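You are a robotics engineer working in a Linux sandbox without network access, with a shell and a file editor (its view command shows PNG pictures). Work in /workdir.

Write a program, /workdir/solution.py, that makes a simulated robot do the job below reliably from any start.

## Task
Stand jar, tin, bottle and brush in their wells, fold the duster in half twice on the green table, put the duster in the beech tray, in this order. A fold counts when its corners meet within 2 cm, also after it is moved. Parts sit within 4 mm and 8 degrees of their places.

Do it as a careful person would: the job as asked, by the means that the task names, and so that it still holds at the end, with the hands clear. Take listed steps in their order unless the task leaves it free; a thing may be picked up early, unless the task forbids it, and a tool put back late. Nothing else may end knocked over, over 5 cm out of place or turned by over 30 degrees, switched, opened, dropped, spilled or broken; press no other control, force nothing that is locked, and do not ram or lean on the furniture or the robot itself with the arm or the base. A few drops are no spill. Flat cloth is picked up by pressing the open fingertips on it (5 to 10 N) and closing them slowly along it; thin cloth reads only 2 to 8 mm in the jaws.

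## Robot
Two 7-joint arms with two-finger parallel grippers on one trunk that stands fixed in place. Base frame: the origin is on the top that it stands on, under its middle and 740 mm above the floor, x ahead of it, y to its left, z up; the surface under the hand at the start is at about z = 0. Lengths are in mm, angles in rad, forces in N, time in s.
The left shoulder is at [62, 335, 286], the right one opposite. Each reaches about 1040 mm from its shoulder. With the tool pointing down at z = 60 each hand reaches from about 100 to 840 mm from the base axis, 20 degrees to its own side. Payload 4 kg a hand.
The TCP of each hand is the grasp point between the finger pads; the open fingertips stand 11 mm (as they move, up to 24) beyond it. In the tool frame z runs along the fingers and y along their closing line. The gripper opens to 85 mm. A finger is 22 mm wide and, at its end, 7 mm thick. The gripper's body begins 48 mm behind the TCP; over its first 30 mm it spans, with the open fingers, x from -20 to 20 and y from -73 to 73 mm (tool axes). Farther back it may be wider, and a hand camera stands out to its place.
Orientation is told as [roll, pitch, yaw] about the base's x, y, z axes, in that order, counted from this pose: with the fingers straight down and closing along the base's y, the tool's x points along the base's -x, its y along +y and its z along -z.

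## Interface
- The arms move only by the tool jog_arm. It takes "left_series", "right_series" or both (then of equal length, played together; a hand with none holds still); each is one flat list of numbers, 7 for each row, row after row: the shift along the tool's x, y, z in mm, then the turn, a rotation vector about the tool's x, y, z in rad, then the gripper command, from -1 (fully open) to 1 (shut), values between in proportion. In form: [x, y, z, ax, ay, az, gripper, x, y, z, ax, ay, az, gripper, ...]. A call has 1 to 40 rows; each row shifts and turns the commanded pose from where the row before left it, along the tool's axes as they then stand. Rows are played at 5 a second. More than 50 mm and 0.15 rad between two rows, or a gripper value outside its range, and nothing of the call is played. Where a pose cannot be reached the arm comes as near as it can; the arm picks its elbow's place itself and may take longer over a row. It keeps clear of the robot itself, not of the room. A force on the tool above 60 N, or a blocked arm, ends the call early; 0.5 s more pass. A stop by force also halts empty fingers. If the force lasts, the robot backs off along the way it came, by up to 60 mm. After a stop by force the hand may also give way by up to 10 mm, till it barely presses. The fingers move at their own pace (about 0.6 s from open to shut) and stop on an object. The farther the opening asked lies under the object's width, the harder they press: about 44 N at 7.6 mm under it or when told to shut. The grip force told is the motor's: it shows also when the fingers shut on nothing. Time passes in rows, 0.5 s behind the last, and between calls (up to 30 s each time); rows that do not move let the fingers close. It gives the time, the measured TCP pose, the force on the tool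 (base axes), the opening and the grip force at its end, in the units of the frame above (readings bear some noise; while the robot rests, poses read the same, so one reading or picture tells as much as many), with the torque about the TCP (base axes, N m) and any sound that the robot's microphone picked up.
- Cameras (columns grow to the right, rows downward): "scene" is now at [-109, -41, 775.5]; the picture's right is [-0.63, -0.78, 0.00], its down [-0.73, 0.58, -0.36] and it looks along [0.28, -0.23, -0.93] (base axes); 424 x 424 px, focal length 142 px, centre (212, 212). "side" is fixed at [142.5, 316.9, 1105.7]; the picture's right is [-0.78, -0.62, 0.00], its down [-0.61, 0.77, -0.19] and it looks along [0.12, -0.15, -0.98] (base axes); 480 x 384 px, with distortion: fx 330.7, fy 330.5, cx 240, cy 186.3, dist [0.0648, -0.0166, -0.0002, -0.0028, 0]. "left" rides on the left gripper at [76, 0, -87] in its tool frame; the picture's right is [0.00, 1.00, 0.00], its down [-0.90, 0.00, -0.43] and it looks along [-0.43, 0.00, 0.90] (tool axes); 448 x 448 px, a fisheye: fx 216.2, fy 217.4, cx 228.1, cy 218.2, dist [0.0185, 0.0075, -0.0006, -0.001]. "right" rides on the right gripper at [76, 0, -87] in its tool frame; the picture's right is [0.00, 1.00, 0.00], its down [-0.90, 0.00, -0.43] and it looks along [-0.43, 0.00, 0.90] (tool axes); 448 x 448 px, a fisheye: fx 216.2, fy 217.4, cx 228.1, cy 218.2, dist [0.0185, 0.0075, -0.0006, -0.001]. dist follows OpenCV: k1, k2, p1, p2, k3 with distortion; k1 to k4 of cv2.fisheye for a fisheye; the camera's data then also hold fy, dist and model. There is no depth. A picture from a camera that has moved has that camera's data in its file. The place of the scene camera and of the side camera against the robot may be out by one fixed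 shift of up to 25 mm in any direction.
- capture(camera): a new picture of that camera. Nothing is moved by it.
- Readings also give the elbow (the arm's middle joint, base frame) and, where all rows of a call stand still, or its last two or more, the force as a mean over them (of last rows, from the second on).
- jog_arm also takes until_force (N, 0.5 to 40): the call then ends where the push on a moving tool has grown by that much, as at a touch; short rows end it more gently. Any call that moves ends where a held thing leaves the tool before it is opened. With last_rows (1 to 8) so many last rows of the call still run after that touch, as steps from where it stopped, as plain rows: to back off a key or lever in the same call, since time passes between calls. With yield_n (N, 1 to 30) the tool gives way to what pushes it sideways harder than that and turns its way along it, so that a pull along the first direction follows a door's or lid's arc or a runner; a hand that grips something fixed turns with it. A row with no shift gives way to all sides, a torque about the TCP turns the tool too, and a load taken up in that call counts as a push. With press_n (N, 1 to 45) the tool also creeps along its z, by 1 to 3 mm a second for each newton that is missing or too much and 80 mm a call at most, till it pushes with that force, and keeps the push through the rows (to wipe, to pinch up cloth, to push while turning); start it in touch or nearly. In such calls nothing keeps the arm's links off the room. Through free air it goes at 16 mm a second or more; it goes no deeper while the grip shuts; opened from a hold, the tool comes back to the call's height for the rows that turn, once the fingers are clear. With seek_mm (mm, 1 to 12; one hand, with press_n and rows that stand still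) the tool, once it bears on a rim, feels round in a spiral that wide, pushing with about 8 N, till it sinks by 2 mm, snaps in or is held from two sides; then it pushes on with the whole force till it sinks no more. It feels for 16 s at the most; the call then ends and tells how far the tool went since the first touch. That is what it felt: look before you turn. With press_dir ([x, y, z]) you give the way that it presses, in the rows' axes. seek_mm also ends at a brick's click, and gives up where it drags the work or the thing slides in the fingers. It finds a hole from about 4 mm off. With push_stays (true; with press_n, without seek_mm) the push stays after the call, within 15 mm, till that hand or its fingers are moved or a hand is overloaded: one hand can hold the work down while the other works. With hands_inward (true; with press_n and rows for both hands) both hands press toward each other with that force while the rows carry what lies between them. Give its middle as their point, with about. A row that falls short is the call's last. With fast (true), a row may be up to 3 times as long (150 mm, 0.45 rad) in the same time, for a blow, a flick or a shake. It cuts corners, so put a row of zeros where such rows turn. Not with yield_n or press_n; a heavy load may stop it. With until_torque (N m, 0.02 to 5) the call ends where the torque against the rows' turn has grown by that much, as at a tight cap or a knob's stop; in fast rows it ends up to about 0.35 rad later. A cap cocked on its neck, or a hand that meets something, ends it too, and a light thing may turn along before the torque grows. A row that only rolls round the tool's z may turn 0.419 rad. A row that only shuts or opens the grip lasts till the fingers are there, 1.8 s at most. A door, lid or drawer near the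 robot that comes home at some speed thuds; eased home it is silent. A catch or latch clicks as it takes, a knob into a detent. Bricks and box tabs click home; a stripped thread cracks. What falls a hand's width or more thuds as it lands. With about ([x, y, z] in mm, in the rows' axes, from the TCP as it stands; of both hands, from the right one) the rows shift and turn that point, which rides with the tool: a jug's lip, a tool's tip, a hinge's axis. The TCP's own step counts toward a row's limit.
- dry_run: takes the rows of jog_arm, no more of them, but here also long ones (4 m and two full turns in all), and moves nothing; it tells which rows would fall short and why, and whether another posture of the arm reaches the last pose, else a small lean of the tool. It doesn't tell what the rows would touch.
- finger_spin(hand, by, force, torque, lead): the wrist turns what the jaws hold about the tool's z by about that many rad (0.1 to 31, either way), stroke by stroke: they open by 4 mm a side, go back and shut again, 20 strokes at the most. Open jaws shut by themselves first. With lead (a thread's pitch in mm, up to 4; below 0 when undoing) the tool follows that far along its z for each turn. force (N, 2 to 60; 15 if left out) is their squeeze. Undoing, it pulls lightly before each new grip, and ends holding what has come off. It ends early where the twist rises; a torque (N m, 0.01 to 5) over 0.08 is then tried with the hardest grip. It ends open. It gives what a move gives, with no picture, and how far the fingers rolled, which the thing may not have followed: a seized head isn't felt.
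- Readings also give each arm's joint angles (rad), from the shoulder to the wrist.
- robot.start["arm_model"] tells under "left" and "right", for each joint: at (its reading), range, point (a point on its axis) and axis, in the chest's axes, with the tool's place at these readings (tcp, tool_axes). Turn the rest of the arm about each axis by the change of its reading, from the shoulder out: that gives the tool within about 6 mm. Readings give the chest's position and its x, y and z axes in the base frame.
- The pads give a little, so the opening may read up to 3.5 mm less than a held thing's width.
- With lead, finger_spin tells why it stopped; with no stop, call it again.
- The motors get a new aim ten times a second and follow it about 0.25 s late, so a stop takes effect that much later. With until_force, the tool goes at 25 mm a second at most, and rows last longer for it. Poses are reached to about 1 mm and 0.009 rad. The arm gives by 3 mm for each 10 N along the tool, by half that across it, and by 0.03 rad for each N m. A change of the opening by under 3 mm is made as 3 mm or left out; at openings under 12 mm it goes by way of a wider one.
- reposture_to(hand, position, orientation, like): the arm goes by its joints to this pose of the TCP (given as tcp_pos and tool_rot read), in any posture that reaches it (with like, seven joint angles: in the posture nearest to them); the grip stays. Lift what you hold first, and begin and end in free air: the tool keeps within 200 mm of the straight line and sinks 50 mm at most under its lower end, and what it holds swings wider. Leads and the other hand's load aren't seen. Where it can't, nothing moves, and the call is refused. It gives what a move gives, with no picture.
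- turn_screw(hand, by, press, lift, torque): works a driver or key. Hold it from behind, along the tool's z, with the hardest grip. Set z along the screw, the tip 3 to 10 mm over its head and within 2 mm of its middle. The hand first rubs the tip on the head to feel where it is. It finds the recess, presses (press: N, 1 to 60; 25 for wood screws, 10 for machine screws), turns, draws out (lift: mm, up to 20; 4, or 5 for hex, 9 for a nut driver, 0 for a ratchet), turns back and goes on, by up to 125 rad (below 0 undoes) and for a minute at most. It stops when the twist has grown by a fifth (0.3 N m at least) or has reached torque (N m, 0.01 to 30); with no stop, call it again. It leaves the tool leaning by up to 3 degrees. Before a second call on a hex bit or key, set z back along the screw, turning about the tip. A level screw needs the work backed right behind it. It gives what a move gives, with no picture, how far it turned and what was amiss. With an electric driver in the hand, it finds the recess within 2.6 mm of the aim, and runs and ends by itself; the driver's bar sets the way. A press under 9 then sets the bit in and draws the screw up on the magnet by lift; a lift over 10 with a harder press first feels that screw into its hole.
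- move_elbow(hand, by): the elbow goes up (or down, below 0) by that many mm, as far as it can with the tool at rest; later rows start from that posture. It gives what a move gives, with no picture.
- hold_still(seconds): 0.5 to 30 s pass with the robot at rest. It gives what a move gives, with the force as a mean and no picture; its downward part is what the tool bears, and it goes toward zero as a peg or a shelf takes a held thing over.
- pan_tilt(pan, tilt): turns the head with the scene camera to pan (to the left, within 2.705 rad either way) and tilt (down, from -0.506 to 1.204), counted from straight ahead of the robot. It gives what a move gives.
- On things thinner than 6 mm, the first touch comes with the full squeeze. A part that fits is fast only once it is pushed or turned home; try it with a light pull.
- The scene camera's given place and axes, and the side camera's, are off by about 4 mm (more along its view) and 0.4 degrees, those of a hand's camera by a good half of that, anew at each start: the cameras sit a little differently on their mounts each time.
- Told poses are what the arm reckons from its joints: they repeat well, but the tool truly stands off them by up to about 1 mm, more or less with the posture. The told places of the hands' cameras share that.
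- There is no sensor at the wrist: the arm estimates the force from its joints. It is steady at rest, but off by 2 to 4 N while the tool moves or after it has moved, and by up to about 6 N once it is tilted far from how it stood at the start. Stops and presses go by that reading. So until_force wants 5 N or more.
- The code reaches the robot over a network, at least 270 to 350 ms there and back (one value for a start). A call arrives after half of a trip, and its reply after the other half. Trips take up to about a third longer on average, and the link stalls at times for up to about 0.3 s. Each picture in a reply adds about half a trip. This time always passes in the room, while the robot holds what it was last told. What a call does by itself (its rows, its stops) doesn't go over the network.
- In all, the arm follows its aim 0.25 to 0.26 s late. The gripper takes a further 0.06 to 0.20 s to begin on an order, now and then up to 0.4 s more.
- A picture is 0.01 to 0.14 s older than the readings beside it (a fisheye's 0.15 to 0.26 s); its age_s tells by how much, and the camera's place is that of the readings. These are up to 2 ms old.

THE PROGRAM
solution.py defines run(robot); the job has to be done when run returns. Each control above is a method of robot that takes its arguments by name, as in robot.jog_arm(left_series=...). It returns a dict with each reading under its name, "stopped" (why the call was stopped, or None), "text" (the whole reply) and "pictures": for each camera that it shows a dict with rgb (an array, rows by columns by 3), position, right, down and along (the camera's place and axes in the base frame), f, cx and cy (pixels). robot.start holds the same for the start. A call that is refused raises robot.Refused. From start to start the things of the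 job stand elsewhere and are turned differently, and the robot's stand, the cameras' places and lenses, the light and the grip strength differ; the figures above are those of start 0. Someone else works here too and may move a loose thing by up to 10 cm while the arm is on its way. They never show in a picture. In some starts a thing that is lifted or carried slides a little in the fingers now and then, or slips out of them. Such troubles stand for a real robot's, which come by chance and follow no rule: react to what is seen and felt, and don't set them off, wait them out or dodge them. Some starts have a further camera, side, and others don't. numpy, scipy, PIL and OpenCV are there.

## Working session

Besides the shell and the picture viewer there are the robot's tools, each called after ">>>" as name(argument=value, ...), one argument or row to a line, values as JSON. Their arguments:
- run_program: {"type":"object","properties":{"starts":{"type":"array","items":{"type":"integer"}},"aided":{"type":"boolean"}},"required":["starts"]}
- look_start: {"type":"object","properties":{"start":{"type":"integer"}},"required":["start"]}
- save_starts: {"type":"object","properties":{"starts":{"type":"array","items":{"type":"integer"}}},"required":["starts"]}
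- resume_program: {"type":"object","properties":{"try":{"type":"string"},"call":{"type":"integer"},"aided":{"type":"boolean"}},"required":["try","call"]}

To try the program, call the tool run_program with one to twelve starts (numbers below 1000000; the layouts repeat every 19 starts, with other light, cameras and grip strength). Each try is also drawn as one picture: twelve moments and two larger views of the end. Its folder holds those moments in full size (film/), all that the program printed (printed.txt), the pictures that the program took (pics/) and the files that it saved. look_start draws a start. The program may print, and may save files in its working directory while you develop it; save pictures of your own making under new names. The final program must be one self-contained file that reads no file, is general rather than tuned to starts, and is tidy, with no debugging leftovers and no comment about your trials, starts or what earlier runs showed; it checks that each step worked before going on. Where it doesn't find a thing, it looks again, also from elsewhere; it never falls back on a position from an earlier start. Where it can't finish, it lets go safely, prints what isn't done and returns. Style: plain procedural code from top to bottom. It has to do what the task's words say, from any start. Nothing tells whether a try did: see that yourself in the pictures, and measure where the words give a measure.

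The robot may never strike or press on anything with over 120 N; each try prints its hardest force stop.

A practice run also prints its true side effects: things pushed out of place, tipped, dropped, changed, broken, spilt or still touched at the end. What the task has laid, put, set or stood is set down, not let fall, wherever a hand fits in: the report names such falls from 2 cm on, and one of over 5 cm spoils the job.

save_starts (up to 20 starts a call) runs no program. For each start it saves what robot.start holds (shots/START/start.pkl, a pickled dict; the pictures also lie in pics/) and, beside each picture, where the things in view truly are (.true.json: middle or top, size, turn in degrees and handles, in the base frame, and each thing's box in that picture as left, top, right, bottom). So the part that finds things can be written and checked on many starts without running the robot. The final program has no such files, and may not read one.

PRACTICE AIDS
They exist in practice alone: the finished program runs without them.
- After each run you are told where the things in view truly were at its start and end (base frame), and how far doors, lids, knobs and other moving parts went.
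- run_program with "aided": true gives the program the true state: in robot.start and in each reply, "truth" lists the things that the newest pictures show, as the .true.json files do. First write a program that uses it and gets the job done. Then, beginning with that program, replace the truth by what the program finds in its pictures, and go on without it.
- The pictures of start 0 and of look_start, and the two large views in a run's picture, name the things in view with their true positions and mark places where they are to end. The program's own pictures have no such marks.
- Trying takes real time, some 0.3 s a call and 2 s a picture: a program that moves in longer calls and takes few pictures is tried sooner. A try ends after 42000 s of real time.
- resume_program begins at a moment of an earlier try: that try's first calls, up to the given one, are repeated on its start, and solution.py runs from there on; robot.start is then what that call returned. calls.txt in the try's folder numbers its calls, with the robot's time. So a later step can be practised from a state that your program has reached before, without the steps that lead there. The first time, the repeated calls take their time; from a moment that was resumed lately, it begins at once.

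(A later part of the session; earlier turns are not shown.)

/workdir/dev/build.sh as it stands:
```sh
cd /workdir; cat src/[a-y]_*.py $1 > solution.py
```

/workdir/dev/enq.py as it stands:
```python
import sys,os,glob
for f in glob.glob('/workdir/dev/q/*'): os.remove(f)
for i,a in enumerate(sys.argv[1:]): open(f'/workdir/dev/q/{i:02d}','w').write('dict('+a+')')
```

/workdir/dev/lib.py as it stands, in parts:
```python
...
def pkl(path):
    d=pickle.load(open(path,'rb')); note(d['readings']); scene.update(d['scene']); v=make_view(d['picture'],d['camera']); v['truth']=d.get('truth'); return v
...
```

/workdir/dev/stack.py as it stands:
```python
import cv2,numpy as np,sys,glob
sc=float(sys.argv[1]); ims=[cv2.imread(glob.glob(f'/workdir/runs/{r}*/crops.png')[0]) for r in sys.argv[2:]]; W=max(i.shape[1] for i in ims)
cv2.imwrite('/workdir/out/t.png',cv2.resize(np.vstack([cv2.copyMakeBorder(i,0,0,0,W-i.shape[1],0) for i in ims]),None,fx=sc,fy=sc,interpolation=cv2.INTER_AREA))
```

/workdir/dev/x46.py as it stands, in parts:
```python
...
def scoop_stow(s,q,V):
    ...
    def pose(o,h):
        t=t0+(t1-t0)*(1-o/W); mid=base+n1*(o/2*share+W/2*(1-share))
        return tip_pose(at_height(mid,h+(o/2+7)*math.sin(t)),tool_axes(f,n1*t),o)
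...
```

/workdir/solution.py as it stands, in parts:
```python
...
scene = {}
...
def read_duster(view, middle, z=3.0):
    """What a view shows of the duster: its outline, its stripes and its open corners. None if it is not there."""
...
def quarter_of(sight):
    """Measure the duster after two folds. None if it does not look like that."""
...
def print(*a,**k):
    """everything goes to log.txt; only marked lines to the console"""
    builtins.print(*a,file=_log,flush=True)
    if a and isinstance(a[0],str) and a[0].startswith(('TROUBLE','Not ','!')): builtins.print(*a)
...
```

View /workdir/out/t.png

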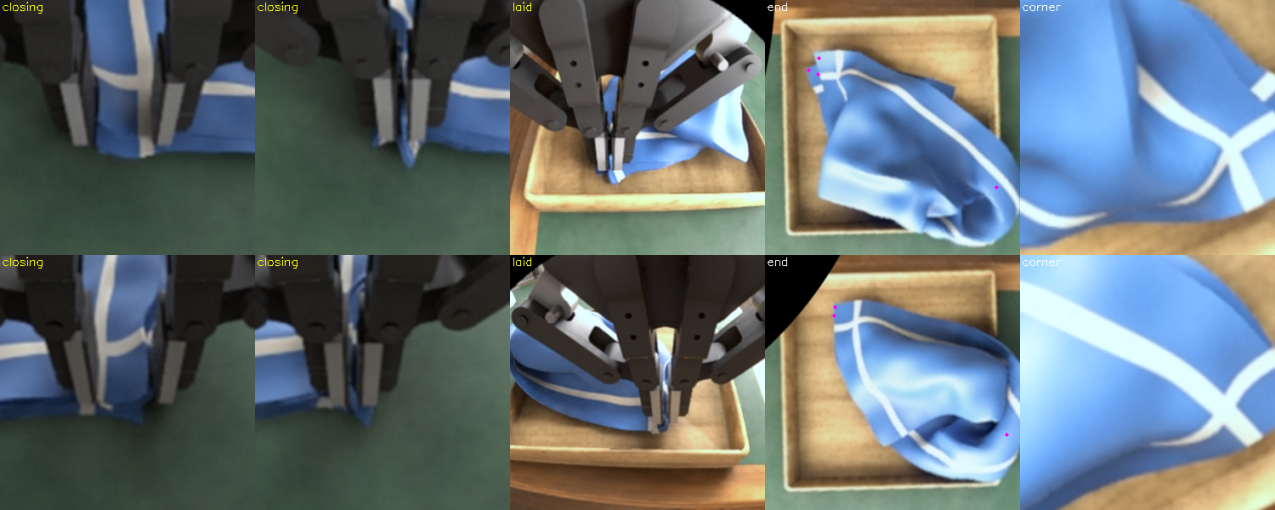

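```bash
cd /workdir; python3 - <<'EOF'
s=open('dev/x46.py').read()
s=s.replace("t=t0+(t1-t0)*(1-o/W); mid","t=min(math.asin(min(V.get('drop',7.)/(o+7),1)),V.get('tmax',.45)); mid")
open('dev/x46.py','w').write(s)
EOF
sh dev/build.sh "dev/harness.py dev/xf.py dev/x46.py"; python3 dev/enq.py "edge=1,drop=7,press=6" "edge=0,drop=9,press=6"
```

```text
(no output)
```

>>> resume_program(
  try="062_start11",
  call=197,
  aided=true,
)

```text
start 11: the program ran to its end; ended at 627 s after 23 calls; force stops 0; side effects: none; picture: runs/119_start11/film.png
truly, at the start (base frame, mm): oak holder middle [202.0, 147.0, 14.0], turned -98.0 degrees; beeswax jar middle [367.0, 343.0, 27.0], turned -50.0 degrees; polish tin middle [367.0, 101.0, 43.0], turned 75.0 degrees; oil bottle middle [447.0, 40.0, 15.0], turned -172.0 degrees; stubby brush middle [394.0, 178.0, 53.0], turned -104.0 degrees; duster middle [140.0, 775.0, 23.0], its own corners [[94.0, 778.0, 1.0], [145.0, 854.0, 5.0], [211.0, 844.0, 2.0], [98.0, 695.0, 4.0]], 17% lying open; green table top [115.0, 260.0, 0.0], turned 90.0 degrees; beech tray top [399.0, 795.0, 4.0], turned 92.0 degrees; polish board middle [389.0, 184.0, 4.0], turned 94.0 degrees; beech tray middle [399.0, 795.0, 13.0], turned 92.0 degrees
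truly, at the end (base frame, mm): oak holder middle [203.0, 147.0, 14.0], turned -98.0 degrees; beeswax jar middle [212.0, 215.0, 35.0], turned 76.0 degrees; polish tin middle [205.0, 161.0, 43.0], turned 111.0 degrees; oil bottle middle [198.0, 112.0, 50.0], turned 174.0 degrees; stubby brush middle [192.0, 69.0, 53.0], turned -82.0 degrees; duster middle [386.0, 766.0, 18.0], its own corners [[348.0, 690.0, 15.0], [463.0, 857.0, 9.0], [473.0, 856.0, 11.0], [476.0, 852.0, 15.0]], 28% lying open; green table top [115.0, 260.0, 0.0], turned 90.0 degrees; beech tray top [399.0, 795.0, 4.0], turned 92.0 degrees; beech tray middle [399.0, 795.0, 13.0], turned 92.0 degrees
! variant {'edge': 1, 'drop': 7, 'press': 6}
! quarter (-9,-9,z1) (-10,6,z1) (-5,2,z6) (-12,-1,z18) 19
! gathered [15.1, 22.0, 14.7, 2.3, 17.6] (18,-10,-27) (1,2,2) (7,-2,5) (8,-1,11) 2.3
! laid (-193,-24,2) (-0,1,2) (5,-4,6) (5,-6,11) 2.3
! end A0.28 (-153,-18,z15) (47,13,z9) (53,5,z11) (53,0,z15) 208
```

>>> resume_program(
  try="062_start11",
  call=197,
  aided=true,
)

```text
start 11: the program ran to its end; ended at 628 s after 25 calls; force stops 0; side effects: none; picture: runs/120_start11/film.png
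truly, at the start (base frame, mm): oak holder middle [202.0, 147.0, 14.0], turned -98.0 degrees; beeswax jar middle [367.0, 343.0, 27.0], turned -50.0 degrees; polish tin middle [367.0, 101.0, 43.0], turned 75.0 degrees; oil bottle middle [447.0, 40.0, 15.0], turned -172.0 degrees; stubby brush middle [394.0, 178.0, 53.0], turned -104.0 degrees; duster middle [140.0, 775.0, 23.0], its own corners [[94.0, 778.0, 1.0], [145.0, 854.0, 5.0], [211.0, 844.0, 2.0], [98.0, 695.0, 4.0]], 17% lying open; green table top [115.0, 260.0, 0.0], turned 90.0 degrees; beech tray top [399.0, 795.0, 4.0], turned 92.0 degrees; polish board middle [389.0, 184.0, 4.0], turned 94.0 degrees; beech tray middle [399.0, 795.0, 13.0], turned 92.0 degrees
truly, at the end (base frame, mm): oak holder middle [203.0, 147.0, 14.0], turned -98.0 degrees; beeswax jar middle [212.0, 215.0, 35.0], turned 76.0 degrees; polish tin middle [205.0, 161.0, 43.0], turned 111.0 degrees; oil bottle middle [198.0, 112.0, 50.0], turned 174.0 degrees; stubby brush middle [192.0, 69.0, 53.0], turned -82.0 degrees; duster middle [328.0, 759.0, 17.0], its own corners [[318.0, 634.0, 1.0], [298.0, 707.0, 1.0], [449.0, 866.0, 22.0], [452.0, 860.0, 29.0]], 33% lying open; green table top [115.0, 260.0, 0.0], turned 90.0 degrees; beech tray top [399.0, 795.0, 4.0], turned 92.0 degrees; beech tray middle [399.0, 795.0, 13.0], turned 92.0 degrees
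! variant {'edge': 0, 'drop': 9, 'press': 6}
! quarter (-8,-9,z1) (-10,6,z1) (-5,2,z6) (-12,-1,z18) 19
! gathered [9.4, 21.3, 10.1, 3.0, 12.0] (12,-6,-28) (12,4,-28) (8,6,-3) (7,-2,12) 2.3
! laid (-255,-63,-14) (-215,1,-14) (8,4,-6) (3,2,14) 2.3
! end A0.30 (-139,-47,z1) (-99,18,z1) (120,18,z22) (118,11,z29) 267
```

```bash
cd /workdir; python3 dev/stack.py .85 119 120
```

```text
(no output)
```

View /workdir/out/t.png

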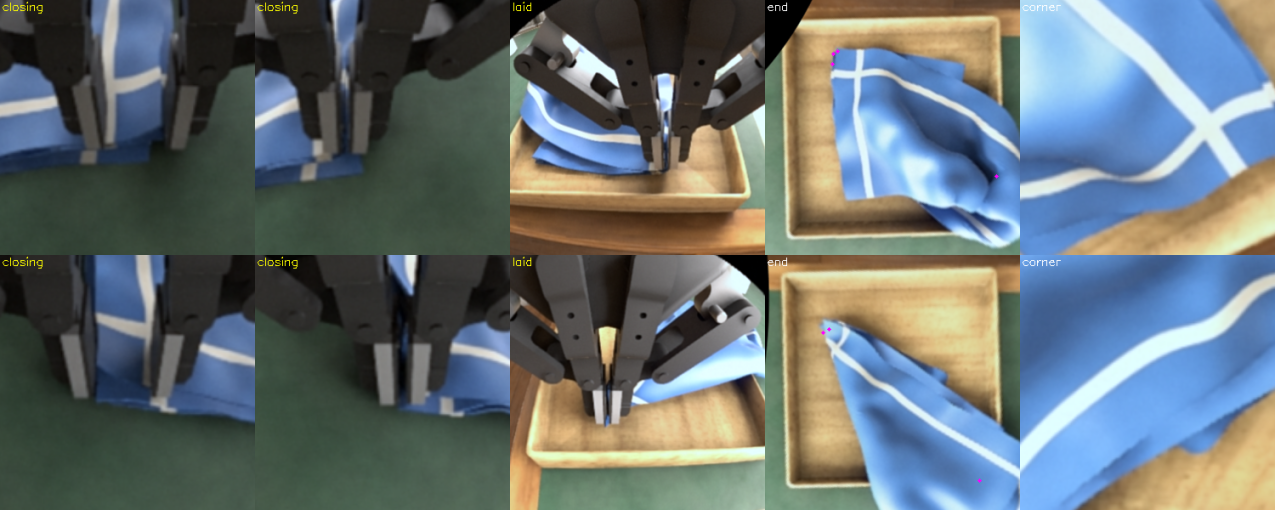

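```bash
cd /workdir; tail -5 runs/066_start11/solution.py | cut -c1-300; python3 - <<'EOF'
exec(open('/workdir/dev/lib.py').read())
v=pkl('/workdir/runs/120_start11/v001.pkl'); m=scene['solids']['duster'][0][0]; s=read_duster(v,m,6.); q=quarter_of(s)
print(s['box'],q['closed'],q['corner'],q['cross']); print(scene['solids']); print(scene['table'])
EOF
python3 dev/stack.py 1 066; grep -n "def feet_gap" -B1 -A8 src/*.py; grep -n "def things_gap" -A12 src/*.py; grep -n "def box_distance" -A8 src/*.py;  grep -n "def tight" -A5 src/*.py
```

```text
    expect_duster(tray); let_go([hand],24.,way*.4); s=look_at_duster(240.,8.); print('!',gaps()); closeup(tray,'end',dist=250,half=130); save_crops(n)
def run(robot):
    s,q,m,sp,F=frame(robot); R=np.radians
    a0=math.degrees(angle_of(q['closed']))%360
    trail_test(q,[(80,R(85-a0)),(310,0),(60,R(35)),(215,0),(130,R(-73)),(45,0)],115.,116.,logs=(.03,.3,.5,.8,.93))
quarter [[132.1999969482422, 132.89999389648438, 132.60000610351562], [132.8000030517578, 133.89999389648438, 132.60000610351562]] [[26.5, 26.899999618530273, 26.5], [30.700000762939453, 30.799999237060547, 28.299999237060547]]
(array([306.3651123 , -78.02355957,   0.        ]), 1.0808390015606422, 166.7058868408203, 162.0) [-0.9578729  -0.28719246 -0.        ] [ 210.64538574 -106.37304688    0.        ] [376.70424873 -57.75295131   0.        ]
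{'holder': ((array([202.71164227, 147.11099528,   0.        ]), np.float64(4.563705184348784), 205.0, 68.0), 28.0), 'board': ((array([393., 185.,   0.]), 1.6231562043547265, 210.0, 100.0), 8.0), 'tray': ((array([399.03262435, 796.65163271,   0.        ]), np.float64(0.027878408596343888), 205.0, 205.0), 26.0), 'duster': ((array([316.64538574, -68.37304688,   0.        ]), 1.0179551103211462, 161.91412353515625, 168.396484375), 60.0), 'jar': ((array([213.06638914, 216.23978246,  35.        ]), np.float64(0.0), 46, 46), np.float64(62.0)), 'tin': ((array([204.88924998, 161.64880889,  42.5       ]), np.float64(0.0), 38, 38), np.float64(77.0)), 'bottle': ((array([197.7046259 , 113.68391363,  50.        ]), np.float64(0.0), 30, 30), np.float64(92.0)), 'brush': ((array([191.27549837,  70.76274963,  53.        ]), np.float64(0.0), 22, 22), np.float64(98.0))}
(array([120., 260.,   0.]), 1.5707963267948966, 1400.0, 800.0)
src/b_model.py-109-
src/b_model.py:110:def feet_gap(points):
src/b_model.py-111-    """The level distance of points from the feet of the arms and of the mast."""
src/b_model.py-112-    return np.min([norm((points - foot)[..., :2]) - 55 for foot in (*SHOULDER.values(), MAST[0, :3], MAST[3, :3])], 0)
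src/b_model.py-113-
src/b_model.py-114-
src/b_model.py-115-def hand_hull(opening):
src/b_model.py-116-    """Points all over the outside of the hand, in the tool's frame; the fingertips come first."""
src/b_model.py-117-    half, tip = opening / 2, tip_length(opening)
src/b_model.py-118-    outline = [(half, tip, 11), (half + 7, tip, 11), (half + 8, tip - 18, 11), (half + 13, tip - 35, 14),
src/b_model.py:129:def things_gap(points, leave_out=()):
src/b_model.py-130-    """The least gap between these points and the things on the table."""
src/b_model.py-131-    gap = np.full(points.shape[:-1], 300.0)
src/b_model.py-132-    for name, (box, height) in scene["solids"].items():
src/b_model.py-133-        if name not in leave_out:
src/b_model.py-134-            level, above = box_distance(points, box), points[..., 2] - height
src/b_model.py-135-            if name == "tray":
src/b_model.py-136-                level = np.maximum(level, -5 - level)
src/b_model.py-137-            outside = np.hypot(np.maximum(level, 0), np.maximum(above, 0))
src/b_model.py-138-            gap = np.minimum(gap, outside + np.minimum(np.maximum(level, above), 0))
src/b_model.py-139-    return gap.min(-1)
src/b_model.py-140-
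src/b_model.py-141-
src/a_geometry.py:101:def box_distance(points, box):
src/a_geometry.py-102-    """The level distance of points from a box (middle, angle, length, width); below 0 inside."""
src/a_geometry.py-103-    middle, angle, length, width = box
src/a_geometry.py-104-    offset = np.asarray(points)[..., :2] - middle[:2]
src/a_geometry.py-105-    along = np.abs(offset @ heading(angle)[:2]) - length / 2
src/a_geometry.py-106-    beside = np.abs(offset @ across(heading(angle))[:2]) - width / 2
src/a_geometry.py-107-    return np.hypot(np.maximum(along, 0), np.maximum(beside, 0)) + np.minimum(np.maximum(along, beside), 0)
src/b_model.py:142:def tight(gap, least, ample):
src/b_model.py-143-    """0 for an ample gap, 1 and more for one that is too small."""
src/b_model.py-144-    return np.maximum((ample - gap) / (ample - least), 0) ** 2
src/b_model.py-145-
src/b_model.py-146-
src/b_model.py-147-def missed_cost(hand, pose):
```

View /workdir/out/t.png

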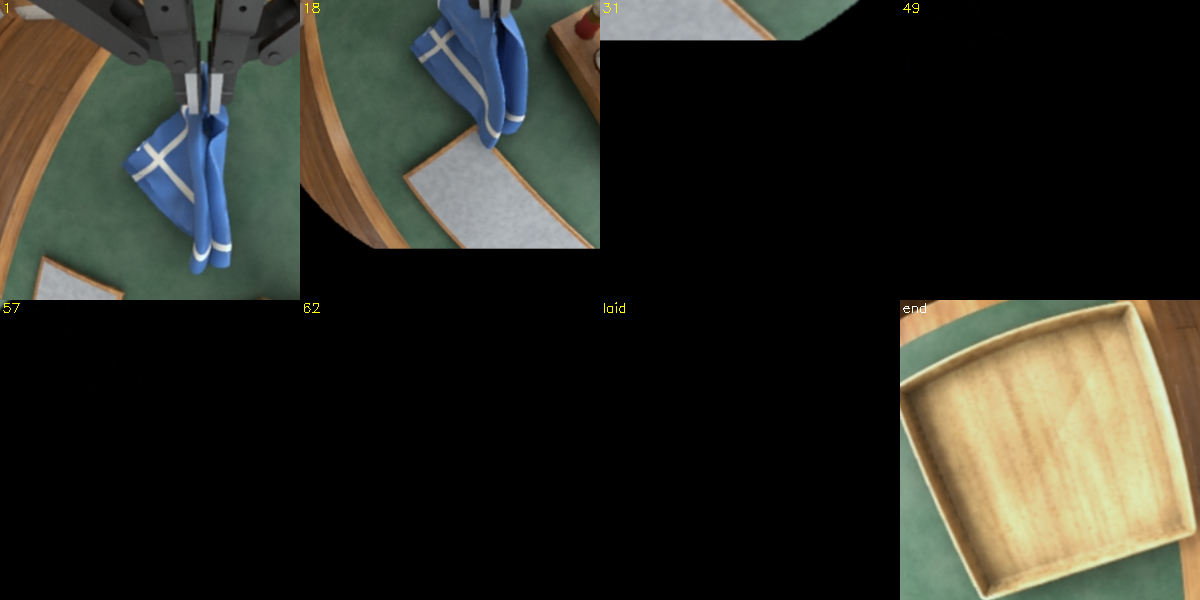

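```bash
cd /workdir; ls; wc -l src/*; cat dev/build.sh
```

```text
__pycache__
dev
log.txt
out
pics
runs
shots
solution.py
src
src_069
src_096
start0
   107 src/a_geometry.py
   156 src/b_model.py
   216 src/c_motion.py
   209 src/d_vision.py
   260 src/e_survey.py
   316 src/f_items.py
   241 src/g_duster_sight.py
   340 src/h_duster_moves.py
   337 src/i_duster.py
  2182 total
cd /workdir; cat src/[a-y]_*.py $1 > solution.py
```

```bash
cd /workdir; cat src/i_duster.py
```

```text
# ---------------------------------------------------------------- spreading, folding and putting away

# How two hands lift and lay the cloth: the distance between them, the cloth's width and hanging length, its drag,
# how far they draw back as they lift, how far the first wrist leans outward at the pinch and both lean ahead at the end,
# how deep they press, their openings before and after, their pace.
SPREAD = dict(span=200.0, width=DUSTER, hang=DUSTER - 34, drag=70.0, draw=90.0, tilt=0.0, lead=-0.35,
              depth=1.0, opening=PINCH_OPENING, release=30.0, step=30.0)
STRETCH = dict(SPREAD, span=330.0, width=380.0, hang=250.0, drag=40.0, draw=0.0, lead=0.0)
FIRST_FOLD = dict(SPREAD, span=278.0, width=DUSTER + 24, hang=150.0, drag=150.0, draw=0.0, lead=0.0, release=26.0, step=25.0)
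SECOND_FOLD = dict(span=130.0, width=DUSTER / 2 + 30, hang=155.0, drag=150.0, draw=0.0, tilt=0.4, lead=0.4,
                   depth=2.0, opening=40.0, release=20.0, step=15.0)
# The drags for a fold, each with its price: the shorter ones are for where there is little room.
FOLD_DRAGS = (150.0, 0.0), (110.0, 0.6), (70.0, 1.6)
# A pinch near a corner would tuck it under, so it keeps this far from the crosses.
CORNER_CLEARANCE = 32.0
# The opening with which the fingers stand astride the folded duster's open corner.
STRADDLE = 84.0
# The way of the fingertips into the tray: along its diagonal from its middle, and their height.
STOWING = np.array([(-185.0, 245.0), (-155.0, 231.0), (-130.0, 211.0), (-98.0, 189.0), (-30.0, 112.0), (30.0, 49.0), (81.0, 18.0)])


def clear_part(sight, trace):
    """The part of a trace that is not near a corner, nor near an end where a corner may be hidden."""
    along = 4.0 * np.arange(len(trace))
    from_end = np.minimum(along, along[::-1])
    clear, apart = from_end >= 44, np.ones(len(trace), bool)
    for _, place, _ in sight["crosses"]:
        index = np.argmin(norm(trace - place))
        if norm(trace[index] - place) < 8 and from_end[index] < 40:
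            clear |= (from_end >= 16) & (np.abs(along - along[index]) < CROSSES_APART - 2 * CORNER_CLEARANCE)
        apart &= norm(trace - place) > CORNER_CLEARANCE
    usable = np.flatnonzero(clear & apart)
    return trace[usable[0]:usable[-1] + 1] if len(usable) else trace[:0]


def body_side(sight, point, line):
    """The direction across the line in which more of the cloth lies."""
    side = across(unit(line))
    return side * (1 if side @ (at_height(sight["points"][sight["mask"]].mean(0)) - point) > 0 else -1)


def edge_holds(sight):
    """Pairs of points on one stripe: (cost, points, their ways to each other, the length of stripe between them)."""
    pairs = []
    for trace in sight["traces"][:4]:
        part = clear_part(sight, trace)
        count = min(len(part), int(SPREAD["span"] / 4) + 1)
        for length in {count, min(count, 36)}:
            for first in {0, len(part) - length} if length < count else {(len(part) - length) // 2}:
                piece = part[first:first + length]
                if length > 29 and norm(piece[0] - piece[-1]) > 112:
                    span = 4.0 * (length - 1)
                    inwards = unit(piece[8] - piece[0]), unit(piece[-9] - piece[-1])
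                    pairs.append(((SPREAD["span"] - span) / 50 + DICE.uniform(0, 0.4), piece[[0, -1]], inwards, span))
    return sorted(pairs, key=lambda pair: pair[0])


def far_holds(sight):
    """Pairs of points far apart that lie near the hem, or at the ends of the heap: (cost, points)."""
    places = [(0.0, point) for trace in sight["traces"] if len(clear_part(sight, trace)) for point in clear_part(sight, trace)[[0, -1]]]
    places += [(1 - score, place + way * CORNER_CLEARANCE) for score, place, ways in sight["crosses"] for way in ways]
    cloth = at_height(sight["points"][sight["mask"]])
    for way in heading(sight["box"][1] + np.arange(8) * np.pi / 4):
        ring = cloth[np.abs(norm(cloth - cloth[np.argmax(cloth @ way)]) - 66) < 4]
        places.append((0.8, ring.mean(0)))
    inner = ndimage.binary_erosion(sight["mask"], iterations=4).astype(np.float32)
    places = [(doubt + DICE.uniform(0, 0.3), point) for doubt, point in places if read_at(sight, inner, point) > 0.5
              and all(norm(point - place) > CORNER_CLEARANCE - 3 for _, place, _ in sight["crosses"])]
    pairs = [(doubt_a + doubt_b + max(STRETCH["span"] - norm(b - a), 0) / 80, np.array([a, b]))
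             for (doubt_a, a), (doubt_b, b) in itertools.combinations(places, 2) if 130 < norm(b - a) < STRETCH["span"] + 20]
    return sorted(pairs, key=lambda pair: pair[0])


def plan_spread(sight, inset):
    """The best plan to lift the duster by one edge, pinching this far inside its stripe, and lay it out flat."""
    best, pairs = {"cost": np.inf}, edge_holds(sight)
    if not pairs:
        return best
    ends, ways, costs = pair_lanes(SPREAD)
    middles = ends - ways * CROSSES_APART / 2
    costs = costs + np.minimum(line_cost(middles, across(ways), FIRST_FOLD), 0.5 + line_cost(middles, ways, FIRST_FOLD))
    for cost, points, inwards, span in pairs:
        if cost + 0.3 < best["cost"]:
            body = body_side(sight, np.mean(points, 0), points[1] - points[0])
            plan = plan_pair(points + body * inset, inwards, body, dict(SPREAD, span=span), ends, ways, costs - costs.min())
            print("edge", round(span), round(cost, 2), round(plan["cost"], 2))  # DEBUG
            best = min(best, dict(plan, cost=plan["cost"] + cost), key=lambda option: option["cost"])
    return best


def plan_stretch(sight):
    """The best plan to lift the duster by two points far apart: pulled taut, it falls into one plain fold and shows an edge."""
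    best, (ends, ways, costs) = {"cost": np.inf}, pair_lanes(STRETCH)
    costs = costs + np.minimum(*(line_cost(ends - ways * 100 + across(ways) * sign * 80, unit(ways + across(ways) * sign), SPREAD)
                                 for sign in (1, -1)))
    for (cost, points), sign in itertools.product(far_holds(sight)[:10], (1, -1)):
        if cost + 0.3 < best["cost"]:
            line = unit(points[1] - points[0])
            plan = plan_pair(points, (line, -line), across(line) * sign, STRETCH, ends, ways, costs - costs.min())
            best = min(best, dict(plan, cost=plan["cost"] + cost), key=lambda option: option["cost"])
    return best


def single_holds(sight):
    """Points to lift the duster by with one hand: (cost, point, the direction to the hem). Best is an end of a long stripe."""
    holds_found = []
    for trace in sight["traces"]:
        part = clear_part(sight, trace)
        for point in part[[0, len(part) // 2, -1]] if len(part) else []:
            index = np.argmin(norm(trace - point))
            hem = -body_side(sight, point, trace[index + 4] - trace[index - 4])
            holds_found.append((-max(index, len(trace) - index) / 50 - len(trace) / 100, point, hem))
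    for score, place, ways in sight["crosses"]:
        holds_found += [(-score / 2, place + way * CORNER_CLEARANCE, -other) for way, other in (ways, ways[::-1])]
    inner = at_height(sight["points"][ndimage.binary_erosion(sight["mask"], iterations=12)])
    for point in DICE.permutation(inner)[:20]:
        if all(norm(point - place) > 2 * CORNER_CLEARANCE for _, place, _ in sight["crosses"]):
            holds_found.append((1 - norm(point - sight["box"][0]) / 200, point, unit(point - sight["box"][0])))
    return holds_found


def hang_and_lay(sight):
    """Lift the duster with one hand until it hangs, and draw it out, edges upward, where both hands reach it."""
    hang = 1.25 * DUSTER
    hold_costs, points, hems = (np.repeat(part, 12, 0) for part in zip(*single_holds(sight)))
    turns = np.tile(np.arange(12) * np.pi / 6, len(points) // 12)
    hold_costs = hold_costs + 0.5 * np.cos(turns) ** 2 + DICE.uniform(0, 0.3, len(turns))
    options = []
    for hand in HANDS:
        takes = pinching(hand, points, angle_of(hems) + turns)
        take_costs = solo_cost(hand, takes) + footing_cost(takes)
        if take_costs.min() > 4:
            continue
        ends, ways, costs = lanes(hang, 30.0, 190.0, [hand])
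        waists = [ends - ways * back for back in (0, 0.7 * hang)]
        costs = costs + sum(reach_cost(each, waist) for each in HANDS for waist in waists) / 2 + reach_cost(hand, ends - ways * hang)
        ends, ways, costs = best_lanes(ends, ways, costs)
        costs = costs + line_cost(ends - ways * 150, ways, dict(STRETCH, span=300.0)) + DICE.uniform(0, 0.2, len(costs))
        tips = laying_tips(ends, ways, hang, 30.0)
        facings = angle_of(-ways)[:, None] + turns[:12, None, None]
        paths = holding(hand, tips + 0 * facings[..., None], facings)
        lay_costs = costs + solo_cost(hand, paths).max(-1)
        twists = 0.5 * (1 - np.cos(turns[:, None] - turns[:12]))
        total = (hold_costs + take_costs)[:, None] + twists + lay_costs.min(1)
        take, spin = np.unravel_index(np.argmin(total), total.shape)
        lane = np.argmin(lay_costs[spin])
        options.append((total.min(), hand, (takes[0][take], takes[1][take]), (paths[0][spin, lane], paths[1][spin, lane]),
                        ends[lane] - ways[lane] * hang / 2))
    if not options:
        raise Trouble("no hand can get at the duster")
    cost, hand, take, path, middle = min(options, key=lambda option: option[0])
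    print("hang", hand, round(cost, 2), tips_of(take).round(), "->", tips_of(path)[[0, -1]].round().tolist())  # DEBUG
    pinch({hand: take})
    carry_alone(hand, sight["box"][0], path, hang + 130, 30.0)
    expect_duster(middle)
    let_go([hand])


def plan_first_fold(lines):
    """The cloth is to hang from one of these middle lines, so that its halves fall together, and be laid down like that."""
    best, floor = {"cost": np.inf}, np.inf
    for drag, price in FOLD_DRAGS:
        if price + 0.3 > best["cost"]:
            break
        ends, ways, costs = pair_lanes(dict(FIRST_FOLD, drag=drag))
        costs = costs + price + line_cost(ends - ways * DUSTER / 4, ways, SECOND_FOLD)
        floor = min(floor, costs.min())
        for (doubt, (a, b), inward), sign in itertools.product(lines, (1, -1)):
            line = unit(b - a)
            style = dict(FIRST_FOLD, drag=drag, span=min(norm(b - a), CROSSES_APART) + 12)
            plan = plan_pair((a - 6 * line, b + 6 * line), (line, -line), inward * sign, style, ends, ways, costs)
            plan.update(doubt=doubt, sign=sign)  # DEBUG
            best = min(best, dict(plan, cost=plan["cost"] + doubt / 10 + 0.2 * (sign < 0)), key=lambda option: option["cost"])
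    return dict(best, floor=floor)


def straddling(points, outwards):
    """The two ways for the left and for the right hand to stand astride open corners: (cost, hand, spin, poses)."""
    options = []
    for hand, spin in itertools.product(HANDS, (0, np.pi)):
        poses = pinching(hand, points, angle_of(outwards) + spin)
        cost = solo_cost(hand, poses) + footing_cost(poses, STRADDLE) + 6 * np.maximum(np.sum(lean_of(poses[1]) * outwards, -1), 0)
        options.append((cost, hand, spin, poses))
    return options


def plan_second_fold(half):
    """The same for the half-folded cloth. A tilted pinch close to the hem catches both its layers."""
    points = half["hem"] + half["inward"] * 17.5, half["fold"] - half["inward"] * 9
    line = unit(points[1] - points[0])
    nearest = min(HANDS, key=lambda hand: reach_cost(hand, scene["solids"]["tray"][0][0]))
    plans = []
    for drag, price in FOLD_DRAGS:
        style = dict(SECOND_FOLD, drag=drag, span=norm(points[1] - points[0]))
        ends, ways, costs = pair_lanes(style)
        for sign in (1, -1):
            outwards = -unit(ways + across(ways) * sign)
            corners = ends - ways * 130 - across(ways) * sign * 62
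            next_costs = np.min([option[0] for option in straddling(corners, outwards) if option[1] == nearest], 0)
            plans.append(plan_pair(points, (line, -line), across(line) * sign, style, ends, ways, costs + price + next_costs))
    return min(plans, key=lambda option: option["cost"])


def tray_edges():
    box = scene["solids"]["tray"][0]
    return np.concatenate([box_edges((*box[:2], *np.subtract(box[2:], wall)), TRAY_TOP) for wall in (0, 10)])


def look_at_tray():
    """Look straight down on the tray and fit its rim."""
    for _ in range(3):
        middle = scene["solids"]["tray"][0][0]
        view = look_at(middle + UP * TRAY_TOP, 320)
        find_tray([view], middle, 300)
        middle, angle = scene["solids"]["tray"][0][:2]
        contrast, shift, swing = snap(view, tray_edges(), middle, 10.0, 0.06)
        print("tray", round(contrast, 2), (middle + shift).round(), round(math.degrees(angle + swing), 1))  # DEBUG
        if contrast > 0.6:
            scene["solids"]["tray"] = (middle + shift, angle + swing, *TRAY_SIZE), TRAY_TOP
            return
    raise Trouble("the tray cannot be made out")


def straddle_point(sight, outward):
    """The farthest place in from the open corner where the fingertips still stand on the bare table beside it."""
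    reach, aside = sight["outline"] @ outward, sight["outline"] @ across(outward)
    depth = max(depth for depth in range(1, 45) if depth == 1 or np.ptp(aside[reach > reach.max() - depth]) < STRADDLE - 12)
    tip = aside[reach > reach.max() - depth]
    return outward * (reach.max() - depth + 11) + across(outward) * (tip.min() + tip.max()) / 2


def plan_stowing(point, outward):
    """Plan to take the folded duster by its four corners and lay it in the tray along a diagonal."""
    tray, angle = scene["solids"]["tray"][0][:2]
    options = []
    for (take_cost, hand, spin, take), way in itertools.product(straddling(point, outward), heading(angle + np.arange(0.5, 4) * np.pi / 2)):
        tips = at_height(tray + way * STOWING[:, :1], STOWING[:, 1])
        lead = way * np.linspace(0, 0.3, len(tips))[:, None]
        path = holding(hand, tips, angle_of(way) + spin, lead)
        hem = at_height(tips[:2, None] + across(way) * np.linspace(-60, 60, 3)[:, None], 40.0).reshape(-1, 3)
        cost = (take_cost + np.max(strain(hand, path) + tight(room_gap(hand, path), 10, 50) + missed_cost(hand, path))
                + 0.03 * np.max(wrap(facing_of(path[1]) - angle_of(tips - SHOULDER[hand])) ** 2)
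                + 2 * norm(lean_of(path[1][-1]) - lead[-1]) ** 2 + min(tight(-box_distance(tips[0], scene["table"]), 0, 80), 2)
                + tight(things_gap(hem, ("duster", "board", "tray")), 0, 25) + tight(feet_gap(hem).min(), -10, 30))
        options.append(dict(cost=cost, hand=hand, take=take, path=path, way=way))
    return min(options, key=lambda option: option["cost"])


def stow(sight, quarter):
    """Take the folded duster to the tray. The fingers gather its four corners from both sides, so that they stay together."""
    outward = unit(quarter["ways"].sum(0))
    point = straddle_point(sight, outward)
    plan = plan_stowing(point, outward)
    hand = plan["hand"]
    print("to tray", hand, round(plan["cost"], 2), plan["way"].round(2), lean_of(plan["take"][1]).round(2), lean_of(plan["path"][1][-1]).round(2))  # DEBUG
    arm["plan"] = plan  # DEBUG
    if plan["cost"] > 8:
        raise Trouble("no hand can take the duster from there to the tray")
    pinch({hand: plan["take"]}, STRADDLE, 8.0, 4.0)
    held("gathered", hand, outward)  # DEBUG
    carry_alone(hand, point - outward * 150, plan["path"], 325.0, 20.0)
    held("laid", hand, plan["way"])  # DEBUG
    expect_duster(scene["solids"]["tray"][0][0])
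    let_go([hand], 50.0, plan["way"] * 0.4)


def release_duster():
    """After a mishap: set the cloth down and lift the hands clear."""
    shut = [hand for hand in HANDS if arm[hand, "opening"] < 1]
    if shut:
        expect_duster(np.mean([pose_of(hand)[0] for hand in shut], 0))
    if any(holds(hand) for hand in shut):
        let_go(shut)
    low = [hand for hand in HANDS if pose_of(hand)[0][2] < 130]
    for hand in HANDS:
        arm[hand, "opening"] = max(arm[hand, "opening"], 30.0)
    if low:
        jog({hand: [pose_of(hand), (at_height(pose_of(hand)[0], 140), pose_of(hand)[1])] for hand in low})
    part_hands()


def open_duster(sight, tries):
    """Take the unfolded duster one step on. Tells whether that was its first fold."""
    lines = [line for line in middle_lines(sight) if line[0] < 8 + 2 * tries["flat"]] if sight["area"] > 0.72 else []
    tries["flat"] += sight["area"] > 0.8
    if lines:
        plan = plan_first_fold(lines)
        print("fold plan", round(plan["cost"], 2), round(plan.get("floor", 9), 2))  # DEBUG
        if plan["cost"] < plan["floor"] + 4 + tries["flat"] / 2:
            record("flat", sight, plan)  # DEBUG
            lift_and_lay(plan)
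            return True
    stuck, tries["area"] = abs(sight["area"] - tries["area"]) < 0.05 and sight["area"] < 0.7, sight["area"]
    plan = plan_spread(sight, 16.0 * (stuck or half_of(sight) is not None))
    if plan["cost"] > 5 or (stuck and DICE.random() < 0.3):
        other = plan_stretch(sight)
        print("stretch", round(other["cost"], 2))  # DEBUG
        plan = other if other["cost"] < plan["cost"] - 2 - 4 * (sight["area"] > 0.6) or plan["cost"] <= 5 else plan
    if plan["cost"] < 7 + 3 * sight["area"] and not (stuck and DICE.random() < 0.3):
        lift_and_lay(plan)
    else:
        hang_and_lay(sight)
    return False


def fold_and_stow():
    """Spread the duster, fold it twice and lay it in the tray. After each step it is looked at; a bad fold is made anew."""
    folds, tries = 0, dict(flat=0, area=0.0)
    for _ in range(40):
        try:
            sight = look_at_duster(*[(400.0, 2.0), (320.0, 4.0), (240.0, 6.0)][folds])
            quarter = quarter_of(sight) if folds == 2 else None
            half = half_of(sight) if folds and not quarter else None
            record(folds, sight, quarter or half)  # DEBUG
            if quarter and ground(sight["box"][0]) == TRAY_FLOOR:
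                return
            elif quarter:
                stow(sight, quarter)
            elif half and half["error"] < 24:
                plan = plan_second_fold(half)
                print("second plan", round(plan["cost"], 2))  # DEBUG
                if plan["cost"] > 12:
                    folds = 0
                    continue
                folds = 2
                lift_and_lay(plan)
                look_at_tray()
            elif folds:
                folds, tries = 0, dict(flat=0, area=0.0)
            elif open_duster(sight, tries):
                folds = 1
        except Trouble as trouble:
            print(f"Looking again: {trouble}.")
            release_duster()
    raise Trouble("the duster could not be folded")
```

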